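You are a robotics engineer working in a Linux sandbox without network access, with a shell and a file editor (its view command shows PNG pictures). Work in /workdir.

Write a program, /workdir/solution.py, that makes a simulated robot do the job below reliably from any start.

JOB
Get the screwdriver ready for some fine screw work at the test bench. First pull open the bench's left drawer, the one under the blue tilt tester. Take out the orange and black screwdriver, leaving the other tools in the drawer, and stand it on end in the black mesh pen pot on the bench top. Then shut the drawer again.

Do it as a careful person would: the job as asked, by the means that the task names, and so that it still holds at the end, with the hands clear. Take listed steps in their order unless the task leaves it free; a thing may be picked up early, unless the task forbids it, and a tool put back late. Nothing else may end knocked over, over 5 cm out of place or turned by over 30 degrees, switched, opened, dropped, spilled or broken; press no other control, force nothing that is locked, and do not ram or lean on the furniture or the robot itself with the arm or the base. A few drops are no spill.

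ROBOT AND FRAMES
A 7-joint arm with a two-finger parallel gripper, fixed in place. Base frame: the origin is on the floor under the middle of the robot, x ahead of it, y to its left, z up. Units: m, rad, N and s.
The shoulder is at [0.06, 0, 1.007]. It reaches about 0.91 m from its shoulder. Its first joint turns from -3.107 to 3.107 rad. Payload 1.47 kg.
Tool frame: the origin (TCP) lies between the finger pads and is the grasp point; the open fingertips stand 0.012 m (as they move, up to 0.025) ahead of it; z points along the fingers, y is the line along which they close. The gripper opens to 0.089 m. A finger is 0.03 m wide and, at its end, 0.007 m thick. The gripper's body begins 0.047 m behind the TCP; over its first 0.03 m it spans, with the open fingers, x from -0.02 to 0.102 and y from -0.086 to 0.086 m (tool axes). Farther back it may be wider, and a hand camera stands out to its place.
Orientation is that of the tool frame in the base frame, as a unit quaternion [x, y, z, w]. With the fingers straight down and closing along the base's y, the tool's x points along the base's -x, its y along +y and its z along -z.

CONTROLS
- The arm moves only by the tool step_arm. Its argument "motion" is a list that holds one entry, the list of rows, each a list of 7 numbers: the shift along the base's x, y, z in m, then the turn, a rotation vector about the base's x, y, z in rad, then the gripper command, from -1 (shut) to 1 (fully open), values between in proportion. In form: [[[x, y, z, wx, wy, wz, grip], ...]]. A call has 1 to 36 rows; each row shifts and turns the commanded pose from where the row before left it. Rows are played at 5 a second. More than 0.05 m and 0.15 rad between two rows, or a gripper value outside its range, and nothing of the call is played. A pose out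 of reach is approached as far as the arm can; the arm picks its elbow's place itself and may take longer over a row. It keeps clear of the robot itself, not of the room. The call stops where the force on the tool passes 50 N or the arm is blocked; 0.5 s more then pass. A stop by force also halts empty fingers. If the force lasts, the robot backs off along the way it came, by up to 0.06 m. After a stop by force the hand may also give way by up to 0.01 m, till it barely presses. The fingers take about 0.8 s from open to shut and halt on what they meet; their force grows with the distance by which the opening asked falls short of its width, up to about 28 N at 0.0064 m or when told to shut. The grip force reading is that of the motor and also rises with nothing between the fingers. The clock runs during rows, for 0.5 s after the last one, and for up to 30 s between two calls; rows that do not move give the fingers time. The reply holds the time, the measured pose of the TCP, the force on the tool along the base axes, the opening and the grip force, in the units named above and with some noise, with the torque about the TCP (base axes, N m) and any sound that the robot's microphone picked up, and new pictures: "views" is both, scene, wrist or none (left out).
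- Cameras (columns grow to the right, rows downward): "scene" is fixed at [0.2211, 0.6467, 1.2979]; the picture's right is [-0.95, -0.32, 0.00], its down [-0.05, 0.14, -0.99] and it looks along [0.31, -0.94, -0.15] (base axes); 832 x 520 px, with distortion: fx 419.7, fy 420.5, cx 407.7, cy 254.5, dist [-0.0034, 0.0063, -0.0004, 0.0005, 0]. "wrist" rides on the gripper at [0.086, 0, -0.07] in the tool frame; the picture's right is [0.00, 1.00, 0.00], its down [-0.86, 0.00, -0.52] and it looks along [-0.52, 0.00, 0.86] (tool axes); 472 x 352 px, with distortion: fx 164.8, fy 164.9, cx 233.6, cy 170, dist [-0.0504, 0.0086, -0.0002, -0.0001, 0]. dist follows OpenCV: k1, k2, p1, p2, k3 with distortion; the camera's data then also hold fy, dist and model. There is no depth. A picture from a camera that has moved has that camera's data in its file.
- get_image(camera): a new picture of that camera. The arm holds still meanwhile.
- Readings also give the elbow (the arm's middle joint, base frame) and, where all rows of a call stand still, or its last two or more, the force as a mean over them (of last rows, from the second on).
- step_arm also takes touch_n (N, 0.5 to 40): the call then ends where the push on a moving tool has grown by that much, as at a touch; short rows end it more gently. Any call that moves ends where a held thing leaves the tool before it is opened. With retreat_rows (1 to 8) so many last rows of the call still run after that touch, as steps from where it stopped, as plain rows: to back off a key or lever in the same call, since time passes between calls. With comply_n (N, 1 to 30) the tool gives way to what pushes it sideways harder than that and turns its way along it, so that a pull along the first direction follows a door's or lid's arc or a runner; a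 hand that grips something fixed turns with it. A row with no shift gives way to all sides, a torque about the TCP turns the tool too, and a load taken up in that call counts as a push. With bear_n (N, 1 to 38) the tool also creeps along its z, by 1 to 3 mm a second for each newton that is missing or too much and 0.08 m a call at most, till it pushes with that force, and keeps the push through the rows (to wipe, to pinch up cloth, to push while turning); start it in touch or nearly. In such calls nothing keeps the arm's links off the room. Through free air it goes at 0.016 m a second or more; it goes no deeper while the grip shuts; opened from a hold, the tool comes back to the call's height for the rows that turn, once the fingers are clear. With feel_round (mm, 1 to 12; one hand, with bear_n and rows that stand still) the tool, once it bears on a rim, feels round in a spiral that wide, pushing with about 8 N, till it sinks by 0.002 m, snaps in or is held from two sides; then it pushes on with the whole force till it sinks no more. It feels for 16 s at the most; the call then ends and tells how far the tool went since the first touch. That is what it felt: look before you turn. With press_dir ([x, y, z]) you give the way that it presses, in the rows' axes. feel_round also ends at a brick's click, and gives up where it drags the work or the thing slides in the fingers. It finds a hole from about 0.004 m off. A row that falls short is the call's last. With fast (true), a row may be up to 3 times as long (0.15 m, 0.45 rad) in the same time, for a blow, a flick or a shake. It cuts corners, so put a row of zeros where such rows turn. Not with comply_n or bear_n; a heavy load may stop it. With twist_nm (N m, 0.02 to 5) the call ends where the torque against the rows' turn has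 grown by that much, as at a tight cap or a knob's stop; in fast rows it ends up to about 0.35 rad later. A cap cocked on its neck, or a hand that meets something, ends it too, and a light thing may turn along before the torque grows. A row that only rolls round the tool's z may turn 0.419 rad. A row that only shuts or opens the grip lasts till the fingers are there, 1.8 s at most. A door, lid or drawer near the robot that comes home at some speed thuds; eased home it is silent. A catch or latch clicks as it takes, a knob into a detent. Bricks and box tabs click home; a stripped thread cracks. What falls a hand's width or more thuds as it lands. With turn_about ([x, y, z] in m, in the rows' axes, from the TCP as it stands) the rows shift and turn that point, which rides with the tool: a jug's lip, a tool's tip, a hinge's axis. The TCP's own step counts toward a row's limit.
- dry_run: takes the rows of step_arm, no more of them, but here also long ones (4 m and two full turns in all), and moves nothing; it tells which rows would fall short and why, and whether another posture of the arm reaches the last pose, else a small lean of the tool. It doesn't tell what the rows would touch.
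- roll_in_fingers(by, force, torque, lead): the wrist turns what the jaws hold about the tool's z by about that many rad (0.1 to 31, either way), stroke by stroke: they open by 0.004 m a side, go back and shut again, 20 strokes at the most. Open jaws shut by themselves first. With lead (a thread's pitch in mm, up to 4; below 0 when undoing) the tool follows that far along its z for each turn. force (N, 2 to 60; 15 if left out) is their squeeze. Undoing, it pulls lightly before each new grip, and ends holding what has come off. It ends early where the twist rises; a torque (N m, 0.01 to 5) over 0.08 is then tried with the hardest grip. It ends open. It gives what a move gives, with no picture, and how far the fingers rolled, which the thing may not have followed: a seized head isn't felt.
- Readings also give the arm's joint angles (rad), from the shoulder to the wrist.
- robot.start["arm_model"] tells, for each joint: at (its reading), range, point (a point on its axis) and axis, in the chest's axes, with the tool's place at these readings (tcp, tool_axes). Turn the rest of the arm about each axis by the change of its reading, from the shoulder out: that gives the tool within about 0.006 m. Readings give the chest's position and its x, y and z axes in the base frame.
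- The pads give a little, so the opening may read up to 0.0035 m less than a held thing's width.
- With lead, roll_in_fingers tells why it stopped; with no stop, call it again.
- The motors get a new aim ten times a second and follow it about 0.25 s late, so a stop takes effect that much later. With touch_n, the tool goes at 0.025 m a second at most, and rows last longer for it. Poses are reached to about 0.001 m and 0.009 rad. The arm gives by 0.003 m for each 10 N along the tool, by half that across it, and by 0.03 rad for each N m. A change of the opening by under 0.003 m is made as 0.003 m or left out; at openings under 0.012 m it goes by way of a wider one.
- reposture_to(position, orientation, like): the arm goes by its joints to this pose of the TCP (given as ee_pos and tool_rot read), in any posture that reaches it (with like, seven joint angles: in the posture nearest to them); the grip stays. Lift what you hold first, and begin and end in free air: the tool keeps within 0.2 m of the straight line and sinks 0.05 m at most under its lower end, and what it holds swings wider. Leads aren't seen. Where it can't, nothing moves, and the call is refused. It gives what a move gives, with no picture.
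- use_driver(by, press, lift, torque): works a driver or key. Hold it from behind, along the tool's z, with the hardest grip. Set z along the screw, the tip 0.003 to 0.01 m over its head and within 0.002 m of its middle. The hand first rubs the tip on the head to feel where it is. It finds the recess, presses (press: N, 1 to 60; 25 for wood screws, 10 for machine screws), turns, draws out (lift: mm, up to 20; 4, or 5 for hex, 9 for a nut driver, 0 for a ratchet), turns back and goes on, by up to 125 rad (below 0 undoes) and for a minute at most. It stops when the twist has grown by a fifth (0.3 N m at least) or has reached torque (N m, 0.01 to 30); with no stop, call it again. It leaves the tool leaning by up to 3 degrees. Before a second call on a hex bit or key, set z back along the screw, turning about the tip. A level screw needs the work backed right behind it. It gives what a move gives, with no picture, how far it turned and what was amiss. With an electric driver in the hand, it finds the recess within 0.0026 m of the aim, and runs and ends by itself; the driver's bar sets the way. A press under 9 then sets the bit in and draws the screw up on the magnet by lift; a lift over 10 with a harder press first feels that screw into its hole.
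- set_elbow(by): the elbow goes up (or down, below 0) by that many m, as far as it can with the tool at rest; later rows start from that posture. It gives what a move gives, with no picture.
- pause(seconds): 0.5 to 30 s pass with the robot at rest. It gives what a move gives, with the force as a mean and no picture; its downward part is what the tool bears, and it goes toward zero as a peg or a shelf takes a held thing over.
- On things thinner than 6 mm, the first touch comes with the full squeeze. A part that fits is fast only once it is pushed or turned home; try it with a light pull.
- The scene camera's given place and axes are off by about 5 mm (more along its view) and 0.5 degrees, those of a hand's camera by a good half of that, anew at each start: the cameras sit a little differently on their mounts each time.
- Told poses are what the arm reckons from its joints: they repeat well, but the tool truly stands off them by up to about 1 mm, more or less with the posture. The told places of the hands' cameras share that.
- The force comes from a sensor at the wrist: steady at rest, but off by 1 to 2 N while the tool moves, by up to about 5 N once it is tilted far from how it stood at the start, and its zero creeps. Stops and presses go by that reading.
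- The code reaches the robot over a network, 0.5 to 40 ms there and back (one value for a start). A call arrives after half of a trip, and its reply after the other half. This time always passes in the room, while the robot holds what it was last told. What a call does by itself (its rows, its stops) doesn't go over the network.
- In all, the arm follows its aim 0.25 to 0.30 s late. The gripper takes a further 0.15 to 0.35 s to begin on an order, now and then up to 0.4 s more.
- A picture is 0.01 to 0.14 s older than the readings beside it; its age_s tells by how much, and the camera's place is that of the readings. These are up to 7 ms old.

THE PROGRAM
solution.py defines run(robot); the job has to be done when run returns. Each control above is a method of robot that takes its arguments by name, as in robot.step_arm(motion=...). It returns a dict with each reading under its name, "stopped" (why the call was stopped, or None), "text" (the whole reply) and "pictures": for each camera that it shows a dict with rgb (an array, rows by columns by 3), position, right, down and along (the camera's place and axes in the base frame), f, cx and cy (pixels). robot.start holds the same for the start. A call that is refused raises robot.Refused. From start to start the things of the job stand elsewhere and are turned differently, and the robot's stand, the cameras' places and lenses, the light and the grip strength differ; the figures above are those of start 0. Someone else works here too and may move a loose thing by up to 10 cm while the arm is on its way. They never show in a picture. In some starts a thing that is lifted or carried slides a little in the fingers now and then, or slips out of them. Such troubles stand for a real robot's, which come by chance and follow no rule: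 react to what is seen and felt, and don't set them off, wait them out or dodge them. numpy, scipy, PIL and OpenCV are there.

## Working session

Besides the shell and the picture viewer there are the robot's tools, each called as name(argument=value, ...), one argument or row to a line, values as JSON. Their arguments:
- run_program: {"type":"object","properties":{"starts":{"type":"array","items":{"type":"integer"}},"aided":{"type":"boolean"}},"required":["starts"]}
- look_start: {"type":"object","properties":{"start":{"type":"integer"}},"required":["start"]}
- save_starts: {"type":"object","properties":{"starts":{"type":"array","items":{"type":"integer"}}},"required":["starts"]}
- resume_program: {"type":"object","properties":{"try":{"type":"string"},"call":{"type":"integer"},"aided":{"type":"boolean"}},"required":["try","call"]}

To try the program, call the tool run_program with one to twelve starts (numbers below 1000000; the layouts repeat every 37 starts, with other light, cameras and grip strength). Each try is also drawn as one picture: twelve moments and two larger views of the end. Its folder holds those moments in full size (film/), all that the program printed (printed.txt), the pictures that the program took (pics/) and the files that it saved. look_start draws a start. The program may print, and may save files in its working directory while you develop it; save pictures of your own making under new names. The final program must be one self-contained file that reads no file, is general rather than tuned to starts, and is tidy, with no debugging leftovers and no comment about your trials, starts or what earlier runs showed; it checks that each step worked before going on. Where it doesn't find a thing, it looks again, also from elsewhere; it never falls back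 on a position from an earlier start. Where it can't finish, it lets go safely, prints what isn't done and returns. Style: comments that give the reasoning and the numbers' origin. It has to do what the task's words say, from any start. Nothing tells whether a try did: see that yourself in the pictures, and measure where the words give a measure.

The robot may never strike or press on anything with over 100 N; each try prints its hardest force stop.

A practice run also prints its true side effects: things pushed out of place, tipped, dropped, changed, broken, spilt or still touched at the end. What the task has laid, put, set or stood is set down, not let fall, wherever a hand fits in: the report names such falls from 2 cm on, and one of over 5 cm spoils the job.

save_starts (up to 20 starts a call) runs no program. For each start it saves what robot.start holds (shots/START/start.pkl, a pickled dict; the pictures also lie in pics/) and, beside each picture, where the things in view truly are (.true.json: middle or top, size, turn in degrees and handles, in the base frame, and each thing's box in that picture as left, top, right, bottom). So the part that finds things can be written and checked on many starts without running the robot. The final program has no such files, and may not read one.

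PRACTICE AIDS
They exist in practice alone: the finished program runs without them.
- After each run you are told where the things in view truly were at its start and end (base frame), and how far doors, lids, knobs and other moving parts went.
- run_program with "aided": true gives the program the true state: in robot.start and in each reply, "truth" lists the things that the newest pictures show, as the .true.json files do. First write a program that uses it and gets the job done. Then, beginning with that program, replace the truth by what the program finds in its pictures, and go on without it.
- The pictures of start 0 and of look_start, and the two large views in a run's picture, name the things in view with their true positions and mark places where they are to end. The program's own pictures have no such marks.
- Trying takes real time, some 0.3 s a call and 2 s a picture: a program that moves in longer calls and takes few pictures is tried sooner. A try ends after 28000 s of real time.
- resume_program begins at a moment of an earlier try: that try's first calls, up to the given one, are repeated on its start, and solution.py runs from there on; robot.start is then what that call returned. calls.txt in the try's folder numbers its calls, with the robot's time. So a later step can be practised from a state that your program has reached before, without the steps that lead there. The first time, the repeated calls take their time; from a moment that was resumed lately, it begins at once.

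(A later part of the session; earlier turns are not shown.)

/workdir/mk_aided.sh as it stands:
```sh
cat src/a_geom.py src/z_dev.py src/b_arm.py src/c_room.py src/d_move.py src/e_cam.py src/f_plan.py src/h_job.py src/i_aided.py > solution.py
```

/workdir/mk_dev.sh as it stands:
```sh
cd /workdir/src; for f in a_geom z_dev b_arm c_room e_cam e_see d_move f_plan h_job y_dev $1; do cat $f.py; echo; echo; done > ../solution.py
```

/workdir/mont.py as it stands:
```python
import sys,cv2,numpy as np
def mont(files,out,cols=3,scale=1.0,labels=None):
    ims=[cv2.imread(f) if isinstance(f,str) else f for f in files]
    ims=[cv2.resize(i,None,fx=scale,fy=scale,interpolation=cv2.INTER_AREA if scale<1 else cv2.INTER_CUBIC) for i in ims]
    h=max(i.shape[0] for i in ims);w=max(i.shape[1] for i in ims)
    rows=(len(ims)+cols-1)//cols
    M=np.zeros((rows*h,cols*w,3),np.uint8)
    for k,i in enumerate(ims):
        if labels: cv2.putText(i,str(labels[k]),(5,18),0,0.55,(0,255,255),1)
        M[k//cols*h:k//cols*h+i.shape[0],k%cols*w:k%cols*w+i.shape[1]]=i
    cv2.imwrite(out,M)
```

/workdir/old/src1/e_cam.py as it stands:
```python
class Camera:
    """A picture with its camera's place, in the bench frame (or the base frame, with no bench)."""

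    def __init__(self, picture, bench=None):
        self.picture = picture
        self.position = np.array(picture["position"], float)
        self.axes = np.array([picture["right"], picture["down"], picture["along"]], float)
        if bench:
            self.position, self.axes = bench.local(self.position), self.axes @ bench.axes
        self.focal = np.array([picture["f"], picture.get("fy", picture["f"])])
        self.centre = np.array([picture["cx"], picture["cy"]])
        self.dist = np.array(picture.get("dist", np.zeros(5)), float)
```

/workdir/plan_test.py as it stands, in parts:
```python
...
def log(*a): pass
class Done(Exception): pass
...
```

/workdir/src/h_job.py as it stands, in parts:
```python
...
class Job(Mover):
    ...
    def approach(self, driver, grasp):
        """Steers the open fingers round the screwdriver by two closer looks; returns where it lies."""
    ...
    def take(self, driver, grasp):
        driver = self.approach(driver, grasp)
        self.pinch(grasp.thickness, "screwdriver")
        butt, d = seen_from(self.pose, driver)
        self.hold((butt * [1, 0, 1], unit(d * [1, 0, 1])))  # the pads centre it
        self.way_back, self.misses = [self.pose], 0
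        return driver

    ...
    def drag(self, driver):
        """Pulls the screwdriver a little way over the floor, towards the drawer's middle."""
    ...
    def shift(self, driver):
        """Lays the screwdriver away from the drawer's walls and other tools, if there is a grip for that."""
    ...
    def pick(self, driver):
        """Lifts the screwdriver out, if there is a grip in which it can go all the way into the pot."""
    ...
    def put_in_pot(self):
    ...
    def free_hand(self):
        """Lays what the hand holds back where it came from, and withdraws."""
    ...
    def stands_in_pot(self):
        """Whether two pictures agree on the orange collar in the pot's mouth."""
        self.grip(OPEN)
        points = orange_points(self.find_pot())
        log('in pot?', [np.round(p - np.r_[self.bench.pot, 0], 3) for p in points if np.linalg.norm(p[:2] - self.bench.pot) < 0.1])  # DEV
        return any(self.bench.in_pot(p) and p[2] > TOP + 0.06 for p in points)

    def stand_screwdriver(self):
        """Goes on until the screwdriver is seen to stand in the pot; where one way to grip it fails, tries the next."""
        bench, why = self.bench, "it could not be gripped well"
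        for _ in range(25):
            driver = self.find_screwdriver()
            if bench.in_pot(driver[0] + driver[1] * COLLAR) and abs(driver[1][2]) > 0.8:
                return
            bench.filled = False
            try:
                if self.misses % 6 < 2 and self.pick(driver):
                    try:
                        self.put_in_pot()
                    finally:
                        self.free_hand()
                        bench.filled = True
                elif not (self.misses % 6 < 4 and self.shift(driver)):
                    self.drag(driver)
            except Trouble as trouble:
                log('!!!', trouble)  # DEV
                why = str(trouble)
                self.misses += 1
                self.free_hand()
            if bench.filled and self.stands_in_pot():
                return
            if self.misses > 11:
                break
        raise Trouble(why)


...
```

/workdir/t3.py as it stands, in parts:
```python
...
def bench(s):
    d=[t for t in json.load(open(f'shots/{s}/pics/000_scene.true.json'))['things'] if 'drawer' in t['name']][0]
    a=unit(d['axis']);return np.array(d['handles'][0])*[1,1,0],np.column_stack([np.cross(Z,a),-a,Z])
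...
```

```bash
cd /workdir && cat src/e_cam.py src/e_see.py
```

```text
class Camera:
    """A hand camera picture with its camera's place, in the bench frame (or the base frame, with no bench)."""

    def __init__(self, reply, bench=None, mount=np.zeros(3)):
        picture = reply["pictures"]["wrist"]
        rgb = np.asarray(picture["rgb"], np.float32)
        # The gripper's grey body fills the bottom of every picture, and serves as a grey card.
        grey = np.median(rgb[-12:, rgb.shape[1] * 2 // 5:rgb.shape[1] * 3 // 5], axis=(0, 1)) + 1
        self.rgb = rgb * grey.mean() / grey
        self.axes = np.array([picture["right"], picture["down"], picture["along"]], float)
        self.position = picture["position"] + mount @ self.axes
        self.tool = np.array(reply["ee_pos"]), Rotation.from_quat(reply["tool_rot"]).as_matrix()
        if bench:
            self.position, self.axes = bench.local(self.position), self.axes @ bench.axes
            self.tool = bench.local(self.tool[0]), bench.axes.T @ self.tool[1]
        self.focal = np.array([picture["f"], picture.get("fy", picture["f"])])
        self.centre = np.array([picture["cx"], picture["cy"]])
        self.dist = np.array(picture.get("dist", np.zeros(5)), float)
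        self.width = reply["width"]

    def pixels(self, points):
        """Where the points show; those behind the camera land far outside the picture."""
        local = (points - self.position) @ self.axes.T
        depth = np.maximum(local[..., 2], 1e-6)
        x, y = local[..., 0] / depth, local[..., 1] / depth
        k1, k2, p1, p2, k3 = self.dist
        r2 = np.minimum(x * x + y * y, 5)  # past the picture's corners the polynomial no longer holds
        scale = 1 + r2 * (k1 + r2 * (k2 + r2 * k3)) + 2 * p1 * y + 2 * p2 * x
        return np.clip(np.stack([x * scale + p2 * r2, y * scale + p1 * r2], -1) * self.focal + self.centre, -3e3, 3e3)

    def rays(self, pixels):
        flat = ((np.asarray(pixels, float) - self.centre) / self.focal).reshape(-1, 1, 2)
        ideal = cv2.undistortPoints(flat, np.eye(3), self.dist).reshape(-1, 2)
        rays = np.c_[ideal, np.ones(len(ideal))] @ self.axes
        return rays / np.linalg.norm(rays, axis=1, keepdims=True)

    def on_level(self, pixels, height):
        rays = self.rays(pixels)
        return self.position + rays * ((height - self.position[2]) / np.minimum(rays[:, 2], -1e-3))[:, None]

    def sample(self, image, points):
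        return values(image, self.pixels(points))

    def beside(self, image, lines, reach):
        """The image's values `reach` pixels to the left and to the right of lines (rows of points)."""
        pixels = self.pixels(lines)
        left = np.gradient(pixels, axis=-2)[..., ::-1] * [1, -1]
        left *= reach / (np.linalg.norm(left, axis=-1, keepdims=True) + 1e-9)
        return values(image, pixels + left), values(image, pixels - left)

    def step_across(self, image, lines, reach):
        return np.nan_to_num(np.subtract(*self.beside(image, lines, reach)))

    @cached_property
    def light(self):
        return np.log(self.rgb.mean(2) + 10)

    @cached_property
    def hidden(self):
        """NaN where the hand is in the way, else 0."""
        mask = np.zeros(self.rgb.shape[:2], np.uint8)
        fingers = np.array([s for s in hand_spheres(self.width) if abs(s[0]) < 0.012 and s[2] > -0.07])
        centres = sweep([self.tool], fingers)[0]
        sizes = self.focal[0] * fingers[:, 3] / ((centres - self.position) @ self.axes[2])
        for (u, v), size in zip(self.pixels(centres), sizes):
            cv2.circle(mask, (int(u), int(v)), int(size + 3), 1, -1)
        mask[len(mask) * 5 // 6:] = 1
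        return np.where(mask, np.nan, 0)

    @cached_property
    def warmth(self):
        """Red against blue: the wooden top has 0.13, grey things 0.02, the tester's blue -0.16."""
        r, g, b = cv2.GaussianBlur(self.rgb, (0, 0), 0.8).transpose(2, 0, 1)
        return (r - b) / (r + g + b + 10) + self.hidden

    @cached_property
    def orange(self):
        """The share of each pixel that is orange. Red against green is 0.2 and more for it, and 0.08 for wood."""
        r, g, b = cv2.GaussianBlur(self.rgb, (0, 0), 0.6).transpose(2, 0, 1)
        sure = ((r - g) / (r + g + 10) > 0.15) & ((g - b) / (g + b + 10) > 0.06)
        full = cv2.dilate(((r - g) * sure).astype(np.float32), np.ones((5, 5)))
        return np.clip((r - g) / np.maximum(full, 1) * 1.25 - 0.125, 0, 1) * (full > 8) + self.hidden

    @cached_property
    def orange_rays(self):
        mask = cv2.morphologyEx((self.orange > 0.5).astype(np.uint8), cv2.MORPH_CLOSE, np.ones((3, 3)))
        _, _, stats, middles = cv2.connectedComponentsWithStats(mask)
        spots = middles[1:][stats[1:, cv2.CC_STAT_AREA] > 12]
        return self.rays(spots) if len(spots) else []


def values(image, pixels):
    return map_coordinates(image, [pixels[..., 1], pixels[..., 0]], order=1, cval=np.nan)


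def polyline(corners, step):
    parts = [np.linspace(a, b, max(2, int(np.linalg.norm(np.subtract(b, a)) / step)), endpoint=False)
             for a, b in zip(corners, corners[1:])]
    return np.vstack(parts)


def climb(score, start, steps):
    """The nearest peak of a score."""
    simplex = np.vstack([np.zeros(len(steps)), np.eye(len(steps))])
    best = minimize(lambda k: -score(start + k * steps), simplex[0], method="Nelder-Mead",
                    options={"initial_simplex": simplex, "xatol": 0.02, "fatol": np.inf})
    return start + best.x * steps, -best.fun
def mount_error(cameras):
    """How far the camera sits off its told place (right, down, along), from where the open fingertips show."""
    x, y, tip = 0.0145, OPEN / 2, fingertip(OPEN)
    right = polyline([(x, y + 0.008, tip - 0.011), (x, y + 0.008, tip), (x, y, tip), (-x, y, tip), (-x, y, -0.01)], 0.0015)
    outlines = np.array([right, (right * [1, -1, 1])[::-1]])

    def contrast(errors, reach=1.5):
        steps = [-c.step_across(c.light, c.tool[0] + outlines @ c.tool[1].T - (errors @ c.axes)[..., None, None, :], reach)
                 for c in cameras]
        return np.clip(steps, -0.3, 0.9).mean((0, -1, -2))

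    tries = np.array(list(product(np.linspace(-0.0105, 0.0105, 15), repeat=3)))
    error, found = climb(contrast, tries[contrast(tries, 2).argmax()], np.full(3, 0.001))
    return error if found > 0.3 else np.zeros(3)


def search_bench(cameras, around):
    """Tries every place and heading for a wooden corner with the blue tester on it. Returns the best, with the
    area (m2) that speaks for it; the cameras are in the base frame."""
    cell = 0.01
    ticks = np.arange(-1.5, 1.5, cell)
    ground = np.stack(np.meshgrid(ticks + around[0], ticks + around[1]), -1)

    def evidence(height, sign, least):
        points = np.dstack([ground, np.full(ground.shape[:2], height)])
        votes = [np.clip((sign * c.sample(c.warmth, points) - least) / 0.03, -1, 1) for c in cameras]
        return (np.nansum(votes, 0) / np.maximum(1, np.isfinite(votes).sum(0))).astype(np.float32)

    wood, blue = evidence(TOP, 1, 0.075), np.maximum(evidence(0.92, -1, 0.06), -0.2)
    left, right = TESTER
    # Map, x from, x to, y from, y to, weight. The tester's lid is grey, so only its sides count.
    patches = [(wood, LEFT_END, right, EDGE, TESTER_FRONT - 0.01, 1), (wood, 0.2, 1.0, EDGE, TESTER_FRONT - 0.01, 0.5),
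               (wood, LEFT_END, left - 0.01, TESTER_FRONT, 0.4, 0.5), (wood, left, right, TESTER_FRONT, 0.17, -0.3),
               (wood, LEFT_END - 0.08, LEFT_END - 0.02, -0.08, 0.4, -0.5), (wood, LEFT_END, 1.0, -0.07, -0.04, -0.3),
               (blue, left, right, TESTER_FRONT - 0.01, TESTER_FRONT + 0.02, 3)]
    best = []
    middle = (len(ticks) / 2,) * 2
    for degrees in range(0, 360, 2):
        total = 0
        for image, x0, x1, y0, y1, weight in patches:
            view = cv2.getRotationMatrix2D(middle, degrees, 1)
            view[:, 2] -= np.array([x0 + x1, y0 + y1]) / 2 / cell
            size = round((x1 - x0) / cell), round((y1 - y0) / cell)
            total = total + weight * cv2.boxFilter(cv2.warpAffine(image, view, image.shape), -1, size, normalize=False)
        total[ticks < 0.25] = 0  # the robot stands in front of the bench
        row, column = np.unravel_index(total.argmax(), total.shape)
        x, y, _ = around + turn(Z, degrees) @ [ticks[column], ticks[row], 0]
        best.append((total.max() * cell ** 2, x, y, degrees))
    area, *place = max(best)
    return Bench(*place), area


def fit_bench(cameras, bench):
    """Sets the bench exactly, by the borders of its wood: to the room, and to the tester. Cameras as above."""
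    left, right = TESTER
    borders = [[(LEFT_END, 0.3, TOP), (LEFT_END, EDGE, TOP)],
               [(LEFT_END, EDGE, TOP_UNDERSIDE), (0.5, EDGE, TOP_UNDERSIDE)],
               [(right, TESTER_FRONT, 0.93), (right, TESTER_FRONT, TOP), (left, TESTER_FRONT, TOP),
                (left, TESTER_FRONT, 0.93)]]
    borders = [polyline(corners, 0.005) for corners in borders]

    def contrast(place, reaches):
        moved = Bench(*place)
        return sum(np.clip(c.step_across(c.warmth, moved.origin + line @ moved.axes.T, reach), -0.03, 0.2).sum()
                   for c, line, reach in product(cameras, borders, reaches))

    place = bench.place
    for reaches, size in (((2, 5, 8), 0.008), ((1, 2), 0.003)):
        place, _ = climb(lambda p: contrast(p, reaches), place, np.array([size, size, size * 150]))
    return place


def circle(count):
    angles = np.linspace(0, 2 * np.pi, count, endpoint=False)
    return np.c_[np.cos(angles), np.sin(angles), np.zeros(count)]


def pot_likeness(cameras, places):
    """The mesh shows little, but the pot's base is a dark disc on the wood and its rim a dark band; both are
    0.008 m high. The pot may be perched on an instrument's foot, which lifts it a little."""
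    ring, likeness = POT_RADIUS * circle(48), []
    for height, camera in product((TOP, TOP + 0.003), cameras):
        foot = np.concatenate([places, np.full((*places.shape[:-1], 1), height)], -1)[..., None, :]
        light, away = camera.light + camera.hidden, (foot - camera.position) * [1, 1, 0]
        behind = (ring * away).sum(-1, keepdims=True) / np.linalg.norm(away, axis=-1, keepdims=True) / POT_RADIUS
        base = foot + ring + Z * 0.004 * (1 + behind)
        inside, outside = camera.beside(light, base, 2)
        on_wood = camera.beside(camera.warmth, base, 3)[1] > 0.06
        rim = foot + ring + Z * 0.0925
        reach = 0.006 * camera.focal[0] / np.linalg.norm(rim - camera.position, axis=-1, keepdims=True)
        band = np.mean(camera.beside(light, rim, reach), 0) - camera.sample(light, rim)
        likeness.append(np.nan_to_num([np.clip(outside - inside, -1, 1) * on_wood, np.clip(band, -0.5, 0.8)]).sum(0))
    return np.reshape(likeness, (2, len(cameras), *places.shape[:-1], -1)).mean((1, -1)).max(0)


def locate_pot(cameras, near, reach, least=0.6):
    """The pot's middle on the bench top, or None. Seen whole it scores about 1, other things up to 0.5."""
    steps = np.arange(-reach, reach, 0.004)
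    places = np.array([p for p in near + np.array(list(product(steps, steps))) if EDGE + 0.015 < p[1] < 0.2])
    place, likeness = climb(lambda p: pot_likeness(cameras, p), places[pot_likeness(cameras, places).argmax()],
                            np.full(2, 0.002))
    log('   pot', place, likeness)  # DEV
    return place if likeness > least else None


# The screwdriver is known by a (butt, direction) pair. Its handle is round: orange cap, black grip and orange
# collar, each given here by its colour and its (distance from the butt, radius) profile.
GRIP = [(0.016, 0.016), (0.046, 0.016), (0.062, 0.015), (0.076, 0.0124)]
PARTS = [(255, [(-0.001, 0.006), (0.001, 0.011), (0.005, 0.015), (0.009, 0.016), (0.016, 0.016)]),
         (0, GRIP[:-1] + [(0.076, 0.0112)]),
         (255, [(0.076, 0.0112), (0.093, 0.013), (0.099, 0.0112), (0.1014, 0.005)])]
PARTS = [(colour, np.vstack([circle(20) * r + Z * s for s, r in profile])) for colour, profile in PARTS]
CAP, COLLAR = 0.009, 0.088


def across(d):
    """Axes whose z is d, and whose y is the way a hand comes at it: from above, or from the front if it stands."""
    return tool_axes(d, np.cross(d[2] ** 4 * Y - Z, d))


class Window:
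    """The part of a picture round a guess at the screwdriver, in which drawings of it are compared with what shows."""

    def __init__(self, camera, guess, margin=0.012):
        self.camera = camera
        ends = guess[0] + np.outer([CAP, COLLAR], guess[1])
        corners = camera.pixels(ends[:, None] + np.array(list(product((-1, 1), repeat=3))) * (0.014 + margin))
        self.low, high = (np.clip(edge((0, 1)), 0, camera.orange.shape[::-1]).astype(int)
                          for edge in (corners.min, corners.max))
        self.seen = camera.orange[self.low[1]:high[1], self.low[0]:high[0]]

    def drawn(self, driver):
        canvas = np.zeros(np.multiply(self.seen.shape, 4), np.uint8)
        eye, axes = (self.camera.position - driver[0]) @ driver[1], across(driver[1])
        for colour, points in sorted(PARTS, key=lambda part: -np.abs(part[1][:, 2] - eye).min()):  # far ones first
            pixels = (self.camera.pixels(driver[0] + points @ axes.T) - self.low + 0.5) * 4 - 0.5
            cv2.fillConvexPoly(canvas, cv2.convexHull(np.round(pixels * 16).astype(np.int32)), colour, shift=4)
        return cv2.resize(canvas, self.seen.shape[::-1], interpolation=cv2.INTER_AREA) / 255

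    def match(self, driver):
        """1 where the orange lies just as drawn, 0 where none of it does."""
        if not self.seen.size:
            return 0
        drawn = self.drawn(driver)
        return 2 * np.nansum(drawn * self.seen) / (np.nansum(drawn ** 2 + self.seen ** 2) + 10)


def nudged(driver, by):
    """The screwdriver shifted (3 numbers) and swung about its handle's middle (2), in the axes that `across` gives."""
    axes = across(driver[1])
    d = unit(driver[1] + axes[:, :2] @ by[3:])
    return driver[0] + (driver[1] - d) * HANDLE / 2 + axes @ by[:3], d


def fit_driver(cameras, guess, free=np.ones(5)):
    """The screwdriver's pose near the guess, and how well each picture agrees with it."""
    moves = np.diag([1, 1, 1, 20, 20])[np.flatnonzero(free)]
    for size in (0.004, 0.0015):
        windows = [Window(camera, guess) for camera in cameras]
        by, _ = climb(lambda k: sum(w.match(nudged(guess, k @ moves)) for w in windows),
                      np.zeros(len(moves)), np.full(len(moves), size))
        guess = nudged(guess, by @ moves)
    return guess, [w.match(guess) for w in windows]


def rested(driver, floor):
    """The screwdriver let down onto a level floor, where it lies on its handle and its tip."""
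    middle, d = driver[0] + driver[1] * HANDLE / 2, unit(unit(driver[1] * [1, 1, 0]) - Z * DIP)
    return np.r_[middle[:2], floor + LYING] - d * HANDLE / 2, d


def ends_apart(a, b):
    """How much two poses of the screwdriver differ, at its butt or at the root of its shaft."""
    return max(np.linalg.norm(a[0] - b[0] + s * (a[1] - b[1])) for s in (0, HANDLE + 0.02))


SIDEWAYS = [1, 0, 1, 1, 0]  # the ways in which a lying screwdriver can move


def settled(cameras, driver):
    """Heights are what pictures tell worst. If the screwdriver about rests on a floor, the floor tells them."""
    for floor in (FLOOR, TOP):
        if abs(driver[1][2]) < 0.5 and ends_apart(rested(driver, floor), driver) < 0.008:
            return rested(fit_driver(cameras, rested(driver, floor), SIDEWAYS)[0], floor)
    return driver


def fit_close(camera, guess):
    """The screwdriver in a close picture, or None if it is not about where it was."""
    driver, (match,) = fit_driver([camera], guess, SIDEWAYS)
    log('   close', *driver, match)  # DEV
    return driver if match > 0.75 else None


def grip_outline(camera, driver):
    """How much darker the black grip is, along its two sides, than what shows beside it."""
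    s = np.linspace(0.02, 0.074, 19)
    axis, r = driver[0] + np.outer(s, driver[1]), np.interp(s, *np.transpose(GRIP))
    side = np.cross(driver[1], camera.position - driver[0])
    half = np.outer(r / np.sqrt(np.maximum(side @ side - r ** 2, 1e-6)), side)
    lines = np.array([(axis + half)[::-1], axis - half])
    return np.clip([camera.step_across(camera.light, lines, reach) for reach in (1, 3)], -0.1, 0.5).mean()


def fit_held(camera, grip):
    """How the screwdriver sits in the fingers, or None. It can only slide along the pads and pivot between them."""
    window = Window(camera, carried_by(camera.tool, grip), 0.035)
    pinched = grip[0] - grip[1] * grip[0][0] / grip[1][0]

    def slid(by):
        pivot = turn(Y, by[3])
        return pinched + pivot @ (grip[0] - pinched) + by[:3], pivot @ grip[1]

    def score(by):
        driver = carried_by(camera.tool, slid(by))
        return window.match(driver) + grip_outline(camera, driver) - (by[2] / 0.025) ** 2 - abs(by[3]) / 1500

    tries = product(np.arange(-0.012, 0.04, 0.003), [0], [0], np.arange(-48, 49, 4))
    by, _ = climb(score, np.array(max(tries, key=score)), np.array([0.002, 0.001, 0.002, 2]))
    driver = carried_by(camera.tool, slid(by))
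    match = Window(camera, driver, 0).match(driver)
    log('   held', by * [1000, 1000, 1000, 1], match)  # DEV
    return slid(by * [1, 0, 1, 1]) if match > 0.5 else None


def orange_points(cameras):
    """Where the lines of sight to orange spots meet, from any two pictures."""
    points = []
    for a, b in combinations(cameras, 2):
        for u, v in product(a.orange_rays, b.orange_rays):
            (s, t), *_ = np.linalg.lstsq(np.c_[u, -v], b.position - a.position, rcond=None)
            p, q = a.position + s * u, b.position + t * v
            if min(s, t) > 0.05 and np.linalg.norm(p - q) < 0.008:
                points.append((p + q) / 2)
    return points


def locate_driver(cameras):
    """The screwdriver, however it lies or stands, or None: two orange spots as far apart as cap and collar."""
    guesses = [(cap - unit(collar - cap) * CAP, unit(collar - cap))
               for cap, collar in permutations(orange_points(cameras), 2)
               if abs(np.linalg.norm(collar - cap) - (COLLAR - CAP)) < 0.015]
    guesses = [(butt, d) for butt, d in guesses if min(butt[2], butt[2] + d[2] * LENGTH) > FLOOR - 0.04]
    guesses.sort(key=lambda guess: -sum(Window(camera, guess).match(guess) for camera in cameras))
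    fits = [fit_driver(cameras, guess) for guess in guesses[:4]]
    log('   fits', [(np.round(f[0][0], 3), np.round(f[1], 2)) for f in fits])  # DEV
    fits = [(sum(matches), driver) for driver, matches in fits if sorted(matches)[-2] > 0.8]
    return settled(cameras, max(fits, key=lambda fit: fit[0])[1]) if fits else None


def other_tools(cameras, bench, driver):
    """Spheres over what else lies on the drawer's grey floor: flat dark keys, and bright or coloured pliers."""
    cell = 0.002
    ground = np.stack(np.meshgrid(np.arange(0.015 - SIDE, SIDE - 0.015, cell),
                                  np.arange(PANEL_BACK + 0.015 - bench.opened, 0.05, cell), FLOOR), -1)[:, :, 0]
    dark, shiny = [], []
    for camera in cameras:
        light = camera.sample(camera.light + camera.hidden, ground)
        filled = np.uint8(np.nan_to_num(light, nan=np.nanmedian(light)) * 40)
        contrast = light - cv2.medianBlur(filled, 25) / 40
        thin = cv2.morphologyEx(filled, cv2.MORPH_BLACKHAT, np.ones((7, 7))) / 40  # shadows are wider than keys
        rays = ground - camera.position
        rays /= np.linalg.norm(rays, axis=-1, keepdims=True)
        free = cv2.erode(np.uint8(np.isfinite(light)), np.ones((11, 11))) > 0  # well off the fingers
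        for *centre, radius in driver_spheres(*driver, 40):
            free &= np.linalg.norm(np.cross(rays, centre - camera.position), axis=-1) > radius * 1.2 + 0.004
        dark.append(free & (thin > 0.15) & (contrast < -0.12))
        shiny.append(free & ((contrast > 0.5) | (camera.sample(camera.warmth, ground) > 0.12)))
    spheres = []
    for masks, radius in ((dark, 0.006), (shiny, 0.015)):
        # A thing on the floor falls on the same cells in all pictures; shadows' edges and grain do not.
        mask = np.any(masks, 0) & (np.sum([cv2.dilate(np.uint8(m), np.ones((3, 3))) for m in masks], 0) > 1)
        _, pieces, stats, _ = cv2.connectedComponentsWithStats(cv2.dilate(np.uint8(mask), np.ones((3, 3))))
        long = stats[:, [cv2.CC_STAT_WIDTH, cv2.CC_STAT_HEIGHT]].max(1) * cell > 0.026  # stains are smaller
        spots = np.unique(np.round(ground[mask & long[pieces]][:, :2] / radius), axis=0) * radius
        spheres += [(*xy, FLOOR, radius) for xy in spots]
    return np.reshape(spheres, (-1, 4))
```

```bash
cd /workdir && cat src/f_plan.py plan_test.py dev.py sumlog.sh
```

```text
def pitched(degrees, camera_side=Z, yaw=0):
    """Fingers towards the bench, so many degrees below level, then turned about the vertical."""
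    return turn(Z, yaw) @ turn(X, -degrees) @ tool_axes(Y, camera_side)


def backed(pose, by):
    return pose[0] - pose[1][:, 2] * by, pose[1]


def shifted(pose, by):
    return pose[0] + by, pose[1]


def seen_from(pose, driver):
    return (driver[0] - pose[0]) @ pose[1], driver[1] @ pose[1]


def carried_by(pose, grip):
    return pose[0] + pose[1] @ grip[0], pose[1] @ grip[1]


def driver_spheres(butt, d, count=8):
    return np.vstack([beads(butt + d * 0.015, butt + d * (HANDLE - 0.012), 0.0155, 0.012, count),
                      beads(butt + d * HANDLE, butt + d * (LENGTH - 0.004), 0.004, n=count)])


def tool_gap(centres, radii, tools):
    """Least gap between spheres and the spheres that stand for the other tools."""
    apart = np.linalg.norm(centres[..., None, :] - tools[:, :3], axis=-1) - radii[:, None] - tools[:, 3]
    return apart.min(initial=1)


Grasp = namedtuple("Grasp", "cost pose opening thickness overlap room")
SHAFT = 0.006     # its thickness
ON_SHAFT = 0.123  # from the butt: the handle, half a finger's width and 0.006 to spare
APPROACH = 0.11


def grasps(bench, driver, spots, sides, pitches, rolls, least_overlap):
    """Ways to grip the screwdriver, best first. A spot is (distance from the butt, thickness, opening);
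    side -1 has the camera over the handle. The hand leans along the screwdriver by pitch and across it by roll."""
    butt, d = driver
    walls, solids, found = bench.blocks(floor=False), bench.blocks(), []
    for (spot, thickness, opening), side in product(spots, sides):
        hand = hand_spheres(opening)
        closing = np.vstack([hand, hand_spheres(thickness)])
        tips, bulk = closing[closing[:, 2] > 0], hand[hand[:, 3] > 0.012]
        near = bench.tools[np.linalg.norm(bench.tools[:, :3] - butt - d * spot, axis=1) < 0.07]
        for pitch, roll in product(pitches, rolls):
            R = turn(d, roll) @ tool_axes(across(d)[:, 1], side * d) @ turn(Y, -pitch)
            for overlap in np.arange(0.016, least_overlap - 0.0005, -0.001):  # as deep as the fingertips can go past the axis
                at = backed((butt + d * (spot + abs(pitch) / 5000), R), fingertip(opening) - overlap)
                ends = sweep([at], tips)
                if gap(ends, tips[:, 3], solids)[0] > 0.001 and tool_gap(ends, tips[:, 3], near) > 0.003:
                    break
            else:
                continue
            room = min(path_gap([backed(at, APPROACH), at], hand, walls), path_gap([at], bulk, solids))
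            if room > 0.001:
                cost = (abs(roll) + abs(pitch)) / 30 + max(0, 0.014 - room) * 150 + max(0, 0.008 - overlap) * 300
                found.append(Grasp(cost, at, opening, thickness, overlap, room))
    return sorted(found, key=lambda g: g.cost)


def carrying_grasps(bench, driver):
    """Sure grips on the shaft. With the camera over the handle, the hand sees how the screwdriver sits in it."""
    found = grasps(bench, driver, [(ON_SHAFT, SHAFT, 0.02)], [-1], range(-35, 8, 7), range(-21, 22, 7), 0.005)
    return [g for g in found if g.room > 0.007]


def shifting_grasps(bench, driver):
    """Any grip that will do for moving the screwdriver a short way."""
    spots = [(0.035, 0.033, 0.044), (0.06, 0.031, 0.042), (ON_SHAFT, SHAFT, 0.015), (0.15, SHAFT, 0.015)]
    return grasps(bench, driver, spots, (-1, 1), range(-30, 31, 10), range(-42, 43, 7), 0.004)


def dragging_grasps(bench, driver):
    """Grips that only just catch the shaft, as is the best to be had along a wall or under the top."""
    spots = [(spot, SHAFT, 0.0125) for spot in (0.12, 0.14, 0.16)]
    return grasps(bench, driver, spots, (-1, 1), range(-40, 41, 10), range(-50, 51, 5), -0.001)


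def landings(bench, driver):
    """Clear places on the drawer's floor from which the shaft can be gripped well, as (cost, pose), best first."""
    walls, hand, found = bench.blocks(floor=False), hand_spheres(0.02), []
    middle = driver[0] + driver[1] * LENGTH / 2
    for yaw in (0, -20, 20, -45, 45, -90, 90):
        heading = turn(Z, yaw) @ unit(driver[1] * [1, 1, 0] + 0.2 * driver[1][2] ** 4 * Y)
        butt, d = rested((-heading * LENGTH / 2, heading), FLOOR)
        grasp = backed((butt + d * ON_SHAFT, tool_axes(-Z, -d)), 0.017)
        above = sweep(along([backed(grasp, APPROACH), grasp]), hand).reshape(-1, 3)
        radii = np.resize(hand[:, 3], len(above))
        body = driver_spheres(butt, d, 12)
        low = np.vstack([body, np.c_[above, radii][above[:, 2] < FLOOR + 0.012]])
        for place in product(np.arange(-0.2, 0.21, 0.02), np.arange(-0.3, -0.11, 0.02), [0]):
            far = np.linalg.norm((place - middle)[:2])
            spare = tool_gap(low[:, :3] + place, low[:, 3], bench.tools)
            if (spare > 0.008 and ends_apart((butt + place, d), driver) > 0.015
                    and gap(body[:, :3] + place, body[:, 3], walls) > 0.02 and gap(above + place, radii, walls) > 0.02):
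                found.append((3 * far + abs(yaw) / 120 + 40 * max(0, 0.03 - spare), (butt + place, d)))
    return sorted(found, key=lambda f: f[0])


def shifts(bench, driver, grasp, places):
    """Paths, with their costs, that lift the screwdriver just over the other tools and lay it on one of the places."""
    at, walls = grasp.pose, bench.blocks(floor=False)
    grip, hand = seen_from(at, driver), hand_spheres(grasp.opening)
    load = np.vstack([driver_spheres(*grip), hand])
    needed = min(0.005, path_gap([at], load, walls) - 0.001)
    lifts = [pose for pose in (shifted(at, Z * 0.025), backed(at, 0.03)) if path_gap([at, pose], load, walls) > needed]
    for cost, (butt, d) in places if lifts else []:
        R = least_turn(driver[1], d) @ at[1]
        end = butt - R @ grip[0], R
        path = [lifts[0], shifted(end, Z * max(0.025, lifts[0][0][2] - end[0][2])), end]
        if (tool_gap(sweep([end], load), load[:, 3], bench.tools) > 0.004 and path_gap(path, load, walls) > needed
                and path_gap([end, backed(end, APPROACH)], hand, walls) > needed):
            yield cost, path


def way_out(at, driver):
    """From the grasp to free air over the drawer: up a little, out from under the top, and up."""
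    ends = np.array([driver[0], driver[0] + driver[1] * LENGTH])
    lowest = ends[:, 2].min()
    if lowest > TOP_UNDERSIDE:
        return [shifted(at, Z * 0.03), shifted(at, Z * 0.14)]
    out = Y * min(0, EDGE - 0.05 - ends[:, 1].max(), -0.1 - at[0][1])
    return [shifted(at, Z * 0.02), backed(shifted(at, out + Z * 0.025), 0.01),
            backed(shifted(at, out + Z * (TOP_UNDERSIDE - lowest)), 0.05)]


def standing(grip, pot, heading, height, tilt=0):
    """The tool's pose that holds the screwdriver tip up, with its butt over the pot's middle at that height."""
    R = turn(Z, heading) @ turn(X, -tilt) @ tool_axes(Z, Y) @ tool_axes(grip[1], Z).T
    return np.r_[pot, height] - R @ grip[0], R


OVER_RIM = TOP + POT_HEIGHT + 0.022


def way_in(grip, pot, heading):
    """Poses before the pot, over it, and on its floor."""
    over = standing(grip, pot, heading, OVER_RIM)
    return [shifted(over, -Y * 0.08), over, standing(grip, pot, heading, TOP + POT_FLOOR)]


def carries(bench, start, grip, body, side=1):
    """Paths, with their costs and headings, from `start` to where the camera sees the pot past the handle."""
    load, blocks = np.vstack([body, driver_spheres(*grip)]), bench.blocks()
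    needed = min(0.015, path_gap([start], load, blocks) - 0.002)
    for heading in (0, 25, -25, 50, -50):
        rest = way_in(grip, bench.pot, heading)
        rest.append(backed(rest[-1], 0.08))
        if path_gap(rest, body, blocks) < 0.006:
            continue
        aside = side * (-0.1 if heading >= 0 else 0.1)
        sight = shifted(standing(grip, bench.pot, heading, 0.99, 50), turn(Z, heading / 2) @ [aside, -0.21, 0])
        w = rotvec(sight[1] @ start[1].T)
        for w in [w] + ([w - unit(w) * 2 * np.pi] if np.linalg.norm(w) > 2 else []):
            half = (start[0] + sight[0]) / 2 + Z * 0.02, Rotation.from_rotvec(w / 2).as_matrix() @ start[1]
            if path_gap([start, half, sight, rest[0]], load, blocks) > needed:
                yield abs(heading) / 60 + np.linalg.norm(w) / 6, heading, [start, half, sight], rest
import pickle,sys,time,os
os.environ['OMP_NUM_THREADS']='1';os.environ['OPENBLAS_NUM_THREADS']='1'
exec(''.join(open(f'src/{n}.py').read()+'\n\n' for n in 'a_geom z_dev b_arm c_room e_cam e_see d_move f_plan h_job'.split()))
import dev as D
def log(*a): pass
class Done(Exception): pass
class Fake:
    Refused=KeyError
    def __init__(s,n): s.start=D.start_of(n); s.start.setdefault('stopped',None)
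class T(Job):
    def swing(s,way):
        s.q=way[-1]; p,R,_,_=s.arm.forward(s.q[None]); s.measured=s.commanded=(p[0],R[0])
    def grip(s,w): s.asked_width=w
    def take(s,d,g): raise Done(g)
    def look(s): pass
    def rake_run(s,*a): raise Done(None)
def tools(rng):
    y=rng.uniform(-.22,-.09); x=rng.uniform(-.11,-.02)
    P=[(x,v,FLOOR,.006) for v in np.arange(y-.085,y,.006)]+[(v,y,FLOOR,.006) for v in np.arange(x-.03,x,.006)]+[(x+.11,v,FLOOR,.006) for v in np.arange(y-.09,y-.02,.006)]
    return np.array(P+[(u,v,FLOOR,.015) for u in(.165,.18,.195) for v in np.arange(-.26,-.11,.015)])
def make(n,rng):
    j=T(Fake(n)); j.bench=b=Bench(*D.true_bench(n).place); b.opened=TRAVEL; b.pot=np.array([.155,.019]); b.tools=tools(rng); j.view(0.12,-0.27,0.99,58); return j
def pose(rng,kind):
    while True:
        if kind=='up': return np.array([rng.uniform(-.05,.25),rng.uniform(-.2,-.04),FLOOR]),unit(Z+rng.normal(size=3)*.01)
        a=rng.uniform(0,360); p=np.array([rng.uniform(-.28,.28),rng.uniform(-.36,0.02),0])
        if kind=='wall':
            k=rng.integers(3); a=[90,90,0][k]+rng.choice([0,180])+rng.normal()*6
            if k<2: p[0]=[-1,1][k]*rng.uniform(.25,.262)
            else: p[1]=-rng.uniform(.33,.342)
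        h=turn(Z,a)@X; d=rested((p-h*HANDLE/2,h),FLOOR); S=driver_spheres(*d)
        if (np.abs(S[:,0])+S[:,3]).max()<SIDE and (S[:,1]-S[:,3]).min()>PANEL_BACK-TRAVEL and S[:,1].max()<.08: return d
def one(a):
    seed,kind=a; rng=np.random.default_rng(seed); n=int(rng.integers(37)); j=make(n,rng); d=pose(rng,kind); t0=time.time(); res='FAIL'
    try:
        if not j.pick(d):
            try: j.shift(d)
            except Done: res='shift'
    except Done: res='pick'
    except Trouble: pass
    return seed,n,d,res,time.time()-t0,(len(shifting_grasps(j.bench,d)),len(landings(j.bench,d))) if res=='FAIL' else None
if __name__=='__main__':
    from multiprocessing import Pool
    from collections import Counter
    for kind in sys.argv[2:]:
        O=Pool(os.cpu_count()).map(one,[(s,kind) for s in range(int(sys.argv[1]))],1)
        print(kind,Counter(o[3] for o in O),'t',np.mean([o[4] for o in O]).round(1),np.max([o[4] for o in O]).round(1))
        for o in [o for o in O if o[3]=='FAIL'][:12]: print('  ',o[0],o[1],o[2][0][:2],o[2][1][:2],o[5])
import pickle,glob,sys,time
exec(''.join(open(f'src/{n}.py').read() for n in 'a_geom z_dev b_arm c_room e_cam e_see f_plan'.split()))
from mont import mont
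def reply_of(r):
    label,pic,tr,place,opened,meas,width=r
    return {'pictures':{'wrist':pic},'truth':tr,'ee_pos':meas[0],'tool_rot':Rotation.from_matrix(meas[1]).as_quat(),'width':width}
def runs(pattern):
    for f in sorted(glob.glob(f'runs/{pattern}/rec.pkl'),key=lambda f:(f.split('/')[1][:3],int(f.split('start')[1].split('/')[0]))):
        name=f.split('/')[1]; s=int(name.split('start')[1]); R=pickle.load(open(f,'rb'))
        yield name.replace('start',''),s,R
def start_of(s): return pickle.load(open(f'shots/{s}/start.pkl','rb'))
def bench_of(r):
    b=Bench(*r[3]); b.opened=r[4]; return b
def bgr(c): return np.ascontiguousarray(c.rgb[...,::-1]).astype(np.uint8)
def true_bench(s):
    import json
    for f in glob.glob(f'shots/{s}/pics/*.true.json'):
        j=json.load(open(f)); j=j if isinstance(j,list) else j.get('things',j)
        for t in j:
            if 'drawer' in t['name']:
                a=unit(t['axis']); return Bench(*t['handles'][0][:2], round(np.degrees(np.arctan2(a[1], a[0])) - 270))
def berr(b,t): return np.r_[t.local(b.origin)[:2]*1000,(b.place[2]-t.place[2]+180)%360-180]
import os
def mounts():
    M=pickle.load(open('v/mounts.pkl','rb')) if os.path.exists('v/mounts.pkl') else {}
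    return M
def mount_of(s,R,M=mounts()):
    if s not in M:
        M[s]=mount_error([Camera(reply_of(r)) for r in R if r[0]=='bench']); pickle.dump(M,open('v/mounts.pkl','wb'))
    return M[s]
def cam_of(r,m):
    c=Camera(reply_of(r),bench_of(r),m); c.reply=reply_of(r); c.bench=bench_of(r); return c
def exact(cam):
    t = truth(cam.reply, 'screwdriver')
    if t is None: return None
    butt, d = true_driver(cam.reply, cam.bench)
    if abs(d[2]) < 0.05:
        e = cam.bench.axes.T @ turn(Z, t['yaw']) @ X; e *= np.sign(e @ d)
        butt, d = butt + (d - e) * LENGTH / 2, e
    return butt, d
def log(*a): pass
def derr(e,t):
    A=across(t[1]); A=A*[1,np.sign(A[2,1]) or 1,1]
    return np.r_[((e[0]+e[1]*.124)-(t[0]+t[1]*.124))@A*1000,np.degrees((e[1]@A)[:2])]
def mount2(R): return mount_error([Camera(reply_of(r)) for r in R[1:3]])
def rounds(R):
    out=[];prev=None
    for i,r in enumerate(R):
        if r[0]=='find_screwdriver':
            if prev!=r[0] or len(out[-1])==3 and False: out.append([])
            out[-1].append(i)
        prev=r[0]
    return out
for d in runs/$1*; do echo "== $d"; grep -h '!!!\|touched\|TESTDROP\|LOST\|^driver\|^shift\|^pick\|^down\|refused\|CPU' $d/log.txt | sed 's/np.float64//g; s/array//g; s/\([0-9]\.[0-9]\{4\}\)[0-9]*/\1/g; s/  */ /g' | cut -c1-${2:-150}; grep -v '^$' $d/printed.txt | head -3; done
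```

```bash
cd /workdir && python - <<'E'
p='src/h_job.py'
s=open(p).read()
old=s[s.index("            bench.filled = False\n            try:\n                if self.misses % 6 < 2"):s.index("            if bench.filled and self.stands_in_pot():")]
new='''            bench.filled = lifted = False
            try:
                lifted = self.misses % 6 < 2 and self.pick(driver)
                if lifted:
                    self.put_in_pot()
                elif not (self.misses % 6 < 4 and self.shift(driver)):
                    self.drag(driver)
            except Trouble as trouble:
                log('!!!', trouble)  # DEV
                why = str(trouble)
                self.misses += 1
                self.free_hand()
            bench.filled = lifted
'''
s=s.replace(old,new)
open(p,'w').write(s)
p='plan_test.py'
s=open(p).read()
s=s.replace("    def take(s,d,g): raise Done(g)\n","    def approach(s,d,g): raise Done(g)\n")
s=s.replace("""            try: j.shift(d)
            except Done: res='shift'
""","""            try: j.shift(d)
            except Done: res='shift'
            if res=='FAIL':
                try: j.drag(d)
                except Done: res='drag'
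""")
open(p,'w').write(s)
E
sh mk_dev.sh && python -c "import solution" && time python plan_test.py 30 any wall up
```

```text
any Counter({'pick': 18, 'shift': 8, 'drag': 2, 'FAIL': 2}) t 5.1 14.6
   26 31 [ 0.187 -0.102] [-0.231 -0.971] (0, 260)
   27 0 [ 0.264 -0.105] [-0.445  0.894] (0, 238)
wall Counter({'drag': 23, 'shift': 7}) t 6.8 12.5
up Counter({'pick': 27, 'shift': 2, 'FAIL': 1}) t 5.2 7.5
   25 18 [ 0.06 -0.2 ] [0.009 0.01 ] (87, 332)
real	4m27.927s
user	8m37.716s
sys	0m7.201s
```

```bash
cd /workdir && sh mk_dev.sh x_drop
```

```text
(no output)
```

run_program(
  starts=[32,33,34,35,36,5],
  aided=true,
)

```text
start 32: the program ran to its end; ended at 563 s after 283 calls; force stops 0; side effects: screwdriver was dropped, not set down; picture: runs/020_start32/film.png
truly, at the start (base frame, m): left test bench drawer middle [0.185, -0.899, 0.778], slid to 0.0 (shut 0.0, open 0.415); pen pot middle [0.03, -0.735, 0.949], turned -90.0 degrees
truly, at the end (base frame, m): left test bench drawer middle [0.185, -0.899, 0.778], slid to 0.0001 (shut 0.0, open 0.415); cross screwdriver middle [0.025, -0.73, 1.005], turned -137.0 degrees; pen pot middle [0.03, -0.735, 0.949], turned -90.0 degrees; return key middle [0.365, -0.806, 0.943], slid to -0.0 (shut 0.0, open 0.005); start key middle [0.425, -0.806, 0.943], slid to -0.0 (shut 0.0, open 0.005); gauge power switch middle [-0.05, -0.806, 0.95], turned to -7.0 degrees (shut -7.0, open 7.0); tilt plate middle [0.283, -0.92, 0.978], turned to -0.0 degrees (shut 0.0, open 45.0); tilt tester power switch middle [0.485, -0.806, 0.945], turned to -7.0 degrees (shut -7.0, open 7.0); zero key middle [-0.145, -0.806, 0.948], slid to -0.0 (shut 0.0, open 0.005)
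truly, parts that move: left test bench drawer slides from 0 (shut) to 415 (open) mm: 0 at the start, 0 to 415 on the way, 0.1 at the end; return key slides from 0 (shut) to 5 (open) mm: -0 at the start, -0 to -0 on the way, -0 at the end; start key slides from 0 (shut) to 5 (open) mm: -0 at the start, -0 to -0 on the way, -0 at the end; tilt tester power switch turns from -7 (shut) to 7 (open) degrees: -7 at the start, -7 to -7 on the way, -7 at the end; tilt plate turns from 0 (shut) to 45 (open) degrees: -0 at the start, -0 to -0 on the way, -0 at the end; gauge power switch turns from -7 (shut) to 7 (open) degrees: -7 at the start, -7 to -7 on the way, -7 at the end; zero key slides from 0 (shut) to 5 (open) mm: -0 at the start, -0 to -0 on the way, -0 at the end; gauge pad slides from 0 (shut) to 20 (open) mm: -0 at the start, -0 to -0 on the way, -0 at the end

start 33: the program ran to its end; ended at 406 s after 202 calls; force stops 0; side effects: screwdriver was dropped, not set down; picture: runs/020_start33/film.png
truly, at the start (base frame, m): left test bench drawer middle [0.135, -0.849, 0.778], slid to 0.0 (shut 0.0, open 0.415); pen pot middle [-0.02, -0.685, 0.949], turned -90.0 degrees
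truly, at the end (base frame, m): left test bench drawer middle [0.135, -0.849, 0.778], slid to -0.0 (shut 0.0, open 0.415); cross screwdriver middle [-0.023, -0.683, 1.005], turned 119.0 degrees; pen pot middle [-0.02, -0.685, 0.949], turned -90.0 degrees; return key middle [0.315, -0.756, 0.943], slid to -0.0 (shut 0.0, open 0.005); gauge power switch middle [-0.1, -0.756, 0.95], turned to -7.0 degrees (shut -7.0, open 7.0); start key middle [0.375, -0.756, 0.943], slid to -0.0 (shut 0.0, open 0.005); tilt plate middle [0.233, -0.87, 0.978], turned to -0.0 degrees (shut 0.0, open 45.0); tilt tester power switch middle [0.435, -0.756, 0.945], turned to -7.0 degrees (shut -7.0, open 7.0); zero key middle [-0.195, -0.756, 0.948], slid to -0.0 (shut 0.0, open 0.005)
truly, parts that move: left test bench drawer slides from 0 (shut) to 415 (open) mm: 0 at the start, 0 to 415 on the way, -0 at the end; return key slides from 0 (shut) to 5 (open) mm: -0 at the start, -0 to -0 on the way, -0 at the end; start key slides from 0 (shut) to 5 (open) mm: -0 at the start, -0 to -0 on the way, -0 at the end; tilt tester power switch turns from -7 (shut) to 7 (open) degrees: -7 at the start, -7 to -7 on the way, -7 at the end; tilt plate turns from 0 (shut) to 45 (open) degrees: -0 at the start, -0 to -0 on the way, -0 at the end; gauge power switch turns from -7 (shut) to 7 (open) degrees: -7 at the start, -7 to -7 on the way, -7 at the end; zero key slides from 0 (shut) to 5 (open) mm: -0 at the start, -0 to -0 on the way, -0 at the end; gauge pad slides from 0 (shut) to 20 (open) mm: -0 at the start, -0 to -0 on the way, -0 at the end

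start 34: the program ran to its end; ended at 826 s after 427 calls; force stops 0; side effects: none; picture: runs/020_start34/film.png
truly, at the start (base frame, m): left test bench drawer middle [0.235, -0.849, 0.778], slid to 0.0 (shut 0.0, open 0.415); pen pot middle [0.08, -0.685, 0.949], turned -90.0 degrees
truly, at the end (base frame, m): left test bench drawer middle [0.235, -0.849, 0.778], slid to 0.0 (shut 0.0, open 0.415); cross screwdriver middle [0.082, -0.683, 1.005], turned 70.0 degrees; pen pot middle [0.08, -0.685, 0.949], turned -90.0 degrees; return key middle [0.415, -0.756, 0.943], slid to -0.0 (shut 0.0, open 0.005); gauge power switch middle [0.0, -0.756, 0.95], turned to -7.0 degrees (shut -7.0, open 7.0); start key middle [0.475, -0.756, 0.943], slid to -0.0 (shut 0.0, open 0.005); tilt plate middle [0.333, -0.87, 0.978], turned to -0.0 degrees (shut 0.0, open 45.0); tilt tester power switch middle [0.535, -0.756, 0.945], turned to -7.0 degrees (shut -7.0, open 7.0); zero key middle [-0.095, -0.756, 0.948], slid to -0.0 (shut 0.0, open 0.005)
truly, parts that move: left test bench drawer slides from 0 (shut) to 415 (open) mm: 0 at the start, 0 to 415 on the way, 0 at the end; return key slides from 0 (shut) to 5 (open) mm: -0 at the start, -0 to -0 on the way, -0 at the end; start key slides from 0 (shut) to 5 (open) mm: -0 at the start, -0 to -0 on the way, -0 at the end; tilt tester power switch turns from -7 (shut) to 7 (open) degrees: -7 at the start, -7 to -7 on the way, -7 at the end; tilt plate turns from 0 (shut) to 45 (open) degrees: -0 at the start, -0 to -0 on the way, -0 at the end; gauge power switch turns from -7 (shut) to 7 (open) degrees: -7 at the start, -7 to -7 on the way, -7 at the end; zero key slides from 0 (shut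) to 5 (open) mm: -0 at the start, -0 to -0 on the way, -0 at the end; gauge pad slides from 0 (shut) to 20 (open) mm: -0 at the start, -0 to -0 on the way, -0 at the end

start 35: the program ran to its end; ended at 453 s after 228 calls; force stops 0; side effects: screwdriver was dropped, not set down; picture: runs/020_start35/film.png
truly, at the start (base frame, m): left test bench drawer middle [0.235, -0.849, 0.778], slid to 0.0 (shut 0.0, open 0.415); pen pot middle [0.08, -0.685, 0.949], turned -90.0 degrees
truly, at the end (base frame, m): left test bench drawer middle [0.235, -0.849, 0.778], slid to -0.0 (shut 0.0, open 0.415); cross screwdriver middle [0.082, -0.68, 1.005], turned 75.0 degrees; pen pot middle [0.08, -0.685, 0.949], turned -90.0 degrees; return key middle [0.415, -0.756, 0.943], slid to -0.0 (shut 0.0, open 0.005); gauge power switch middle [0.0, -0.756, 0.95], turned to -7.0 degrees (shut -7.0, open 7.0); start key middle [0.475, -0.756, 0.943], slid to -0.0 (shut 0.0, open 0.005); tilt plate middle [0.333, -0.87, 0.978], turned to -0.0 degrees (shut 0.0, open 45.0); tilt tester power switch middle [0.535, -0.756, 0.945], turned to -7.0 degrees (shut -7.0, open 7.0); zero key middle [-0.095, -0.756, 0.948], slid to -0.0 (shut 0.0, open 0.005)
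truly, parts that move: left test bench drawer slides from 0 (shut) to 415 (open) mm: 0 at the start, 0 to 415 on the way, -0 at the end; return key slides from 0 (shut) to 5 (open) mm: -0 at the start, -0 to -0 on the way, -0 at the end; start key slides from 0 (shut) to 5 (open) mm: -0 at the start, -0 to -0 on the way, -0 at the end; tilt tester power switch turns from -7 (shut) to 7 (open) degrees: -7 at the start, -7 to -7 on the way, -7 at the end; tilt plate turns from 0 (shut) to 45 (open) degrees: -0 at the start, -0 to -0 on the way, -0 at the end; gauge power switch turns from -7 (shut) to 7 (open) degrees: -7 at the start, -7 to -7 on the way, -7 at the end; zero key slides from 0 (shut) to 5 (open) mm: -0 at the start, -0 to -0 on the way, -0 at the end; gauge pad slides from 0 (shut) to 20 (open) mm: -0 at the start, -0 to -0 on the way, -0 at the end

start 36: the program ran to its end; ended at 365 s after 186 calls; force stops 0; side effects: screwdriver was dropped, not set down; picture: runs/020_start36/film.png
truly, at the start (base frame, m): left test bench drawer middle [0.135, -0.899, 0.778], slid to 0.0 (shut 0.0, open 0.415); pen pot middle [-0.02, -0.735, 0.949], turned -90.0 degrees
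truly, at the end (base frame, m): left test bench drawer middle [0.135, -0.899, 0.778], slid to 0.0 (shut 0.0, open 0.415); cross screwdriver middle [-0.02, -0.728, 1.005], turned 109.0 degrees; pen pot middle [-0.02, -0.735, 0.949], turned -90.0 degrees; return key middle [0.315, -0.806, 0.943], slid to -0.0 (shut 0.0, open 0.005); start key middle [0.375, -0.806, 0.943], slid to -0.0 (shut 0.0, open 0.005); gauge power switch middle [-0.1, -0.806, 0.95], turned to -7.0 degrees (shut -7.0, open 7.0); tilt plate middle [0.233, -0.92, 0.978], turned to -0.0 degrees (shut 0.0, open 45.0); tilt tester power switch middle [0.435, -0.806, 0.945], turned to -7.0 degrees (shut -7.0, open 7.0); zero key middle [-0.195, -0.806, 0.948], slid to -0.0 (shut 0.0, open 0.005)
truly, parts that move: left test bench drawer slides from 0 (shut) to 415 (open) mm: 0 at the start, 0 to 415 on the way, 0 at the end; return key slides from 0 (shut) to 5 (open) mm: -0 at the start, -0 to -0 on the way, -0 at the end; start key slides from 0 (shut) to 5 (open) mm: -0 at the start, -0 to -0 on the way, -0 at the end; tilt tester power switch turns from -7 (shut) to 7 (open) degrees: -7 at the start, -7 to -7 on the way, -7 at the end; tilt plate turns from 0 (shut) to 45 (open) degrees: -0 at the start, -0 to -0 on the way, -0 at the end; gauge power switch turns from -7 (shut) to 7 (open) degrees: -7 at the start, -7 to -7 on the way, -7 at the end; zero key slides from 0 (shut) to 5 (open) mm: -0 at the start, -0 to -0 on the way, -0 at the end; gauge pad slides from 0 (shut) to 20 (open) mm: -0 at the start, -0 to -0 on the way, -0 at the end

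start 5: the program ran to its end; ended at 518 s after 262 calls; force stops 0; side effects: none; picture: runs/020_start5/film.png
truly, at the start (base frame, m): left test bench drawer middle [0.185, -0.899, 0.778], slid to 0.0 (shut 0.0, open 0.415); pen pot middle [0.03, -0.735, 0.949], turned -90.0 degrees
truly, at the end (base frame, m): left test bench drawer middle [0.185, -0.899, 0.778], slid to 0.0 (shut 0.0, open 0.415); cross screwdriver middle [0.028, -0.729, 1.005], turned 108.0 degrees; pen pot middle [0.03, -0.735, 0.949], turned -90.0 degrees; return key middle [0.365, -0.806, 0.943], slid to -0.0 (shut 0.0, open 0.005); start key middle [0.425, -0.806, 0.943], slid to -0.0 (shut 0.0, open 0.005); gauge power switch middle [-0.05, -0.806, 0.95], turned to -7.0 degrees (shut -7.0, open 7.0); tilt plate middle [0.283, -0.92, 0.978], turned to -0.0 degrees (shut 0.0, open 45.0); tilt tester power switch middle [0.485, -0.806, 0.945], turned to -7.0 degrees (shut -7.0, open 7.0); zero key middle [-0.145, -0.806, 0.948], slid to -0.0 (shut 0.0, open 0.005)
truly, parts that move: left test bench drawer slides from 0 (shut) to 415 (open) mm: 0 at the start, 0 to 415 on the way, 0 at the end; return key slides from 0 (shut) to 5 (open) mm: -0 at the start, -0 to -0 on the way, -0 at the end; start key slides from 0 (shut) to 5 (open) mm: -0 at the start, -0 to -0 on the way, -0 at the end; tilt tester power switch turns from -7 (shut) to 7 (open) degrees: -7 at the start, -7 to -7 on the way, -7 at the end; tilt plate turns from 0 (shut) to 45 (open) degrees: -0 at the start, -0 to -0 on the way, -0 at the end; gauge power switch turns from -7 (shut) to 7 (open) degrees: -7 at the start, -7 to -7 on the way, -7 at the end; zero key slides from 0 (shut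) to 5 (open) mm: -0 at the start, -0 to -0 on the way, -0 at the end; gauge pad slides from 0 (shut) to 20 (open) mm: -0 at the start, -0 to -0 on the way, -0 at the end
```

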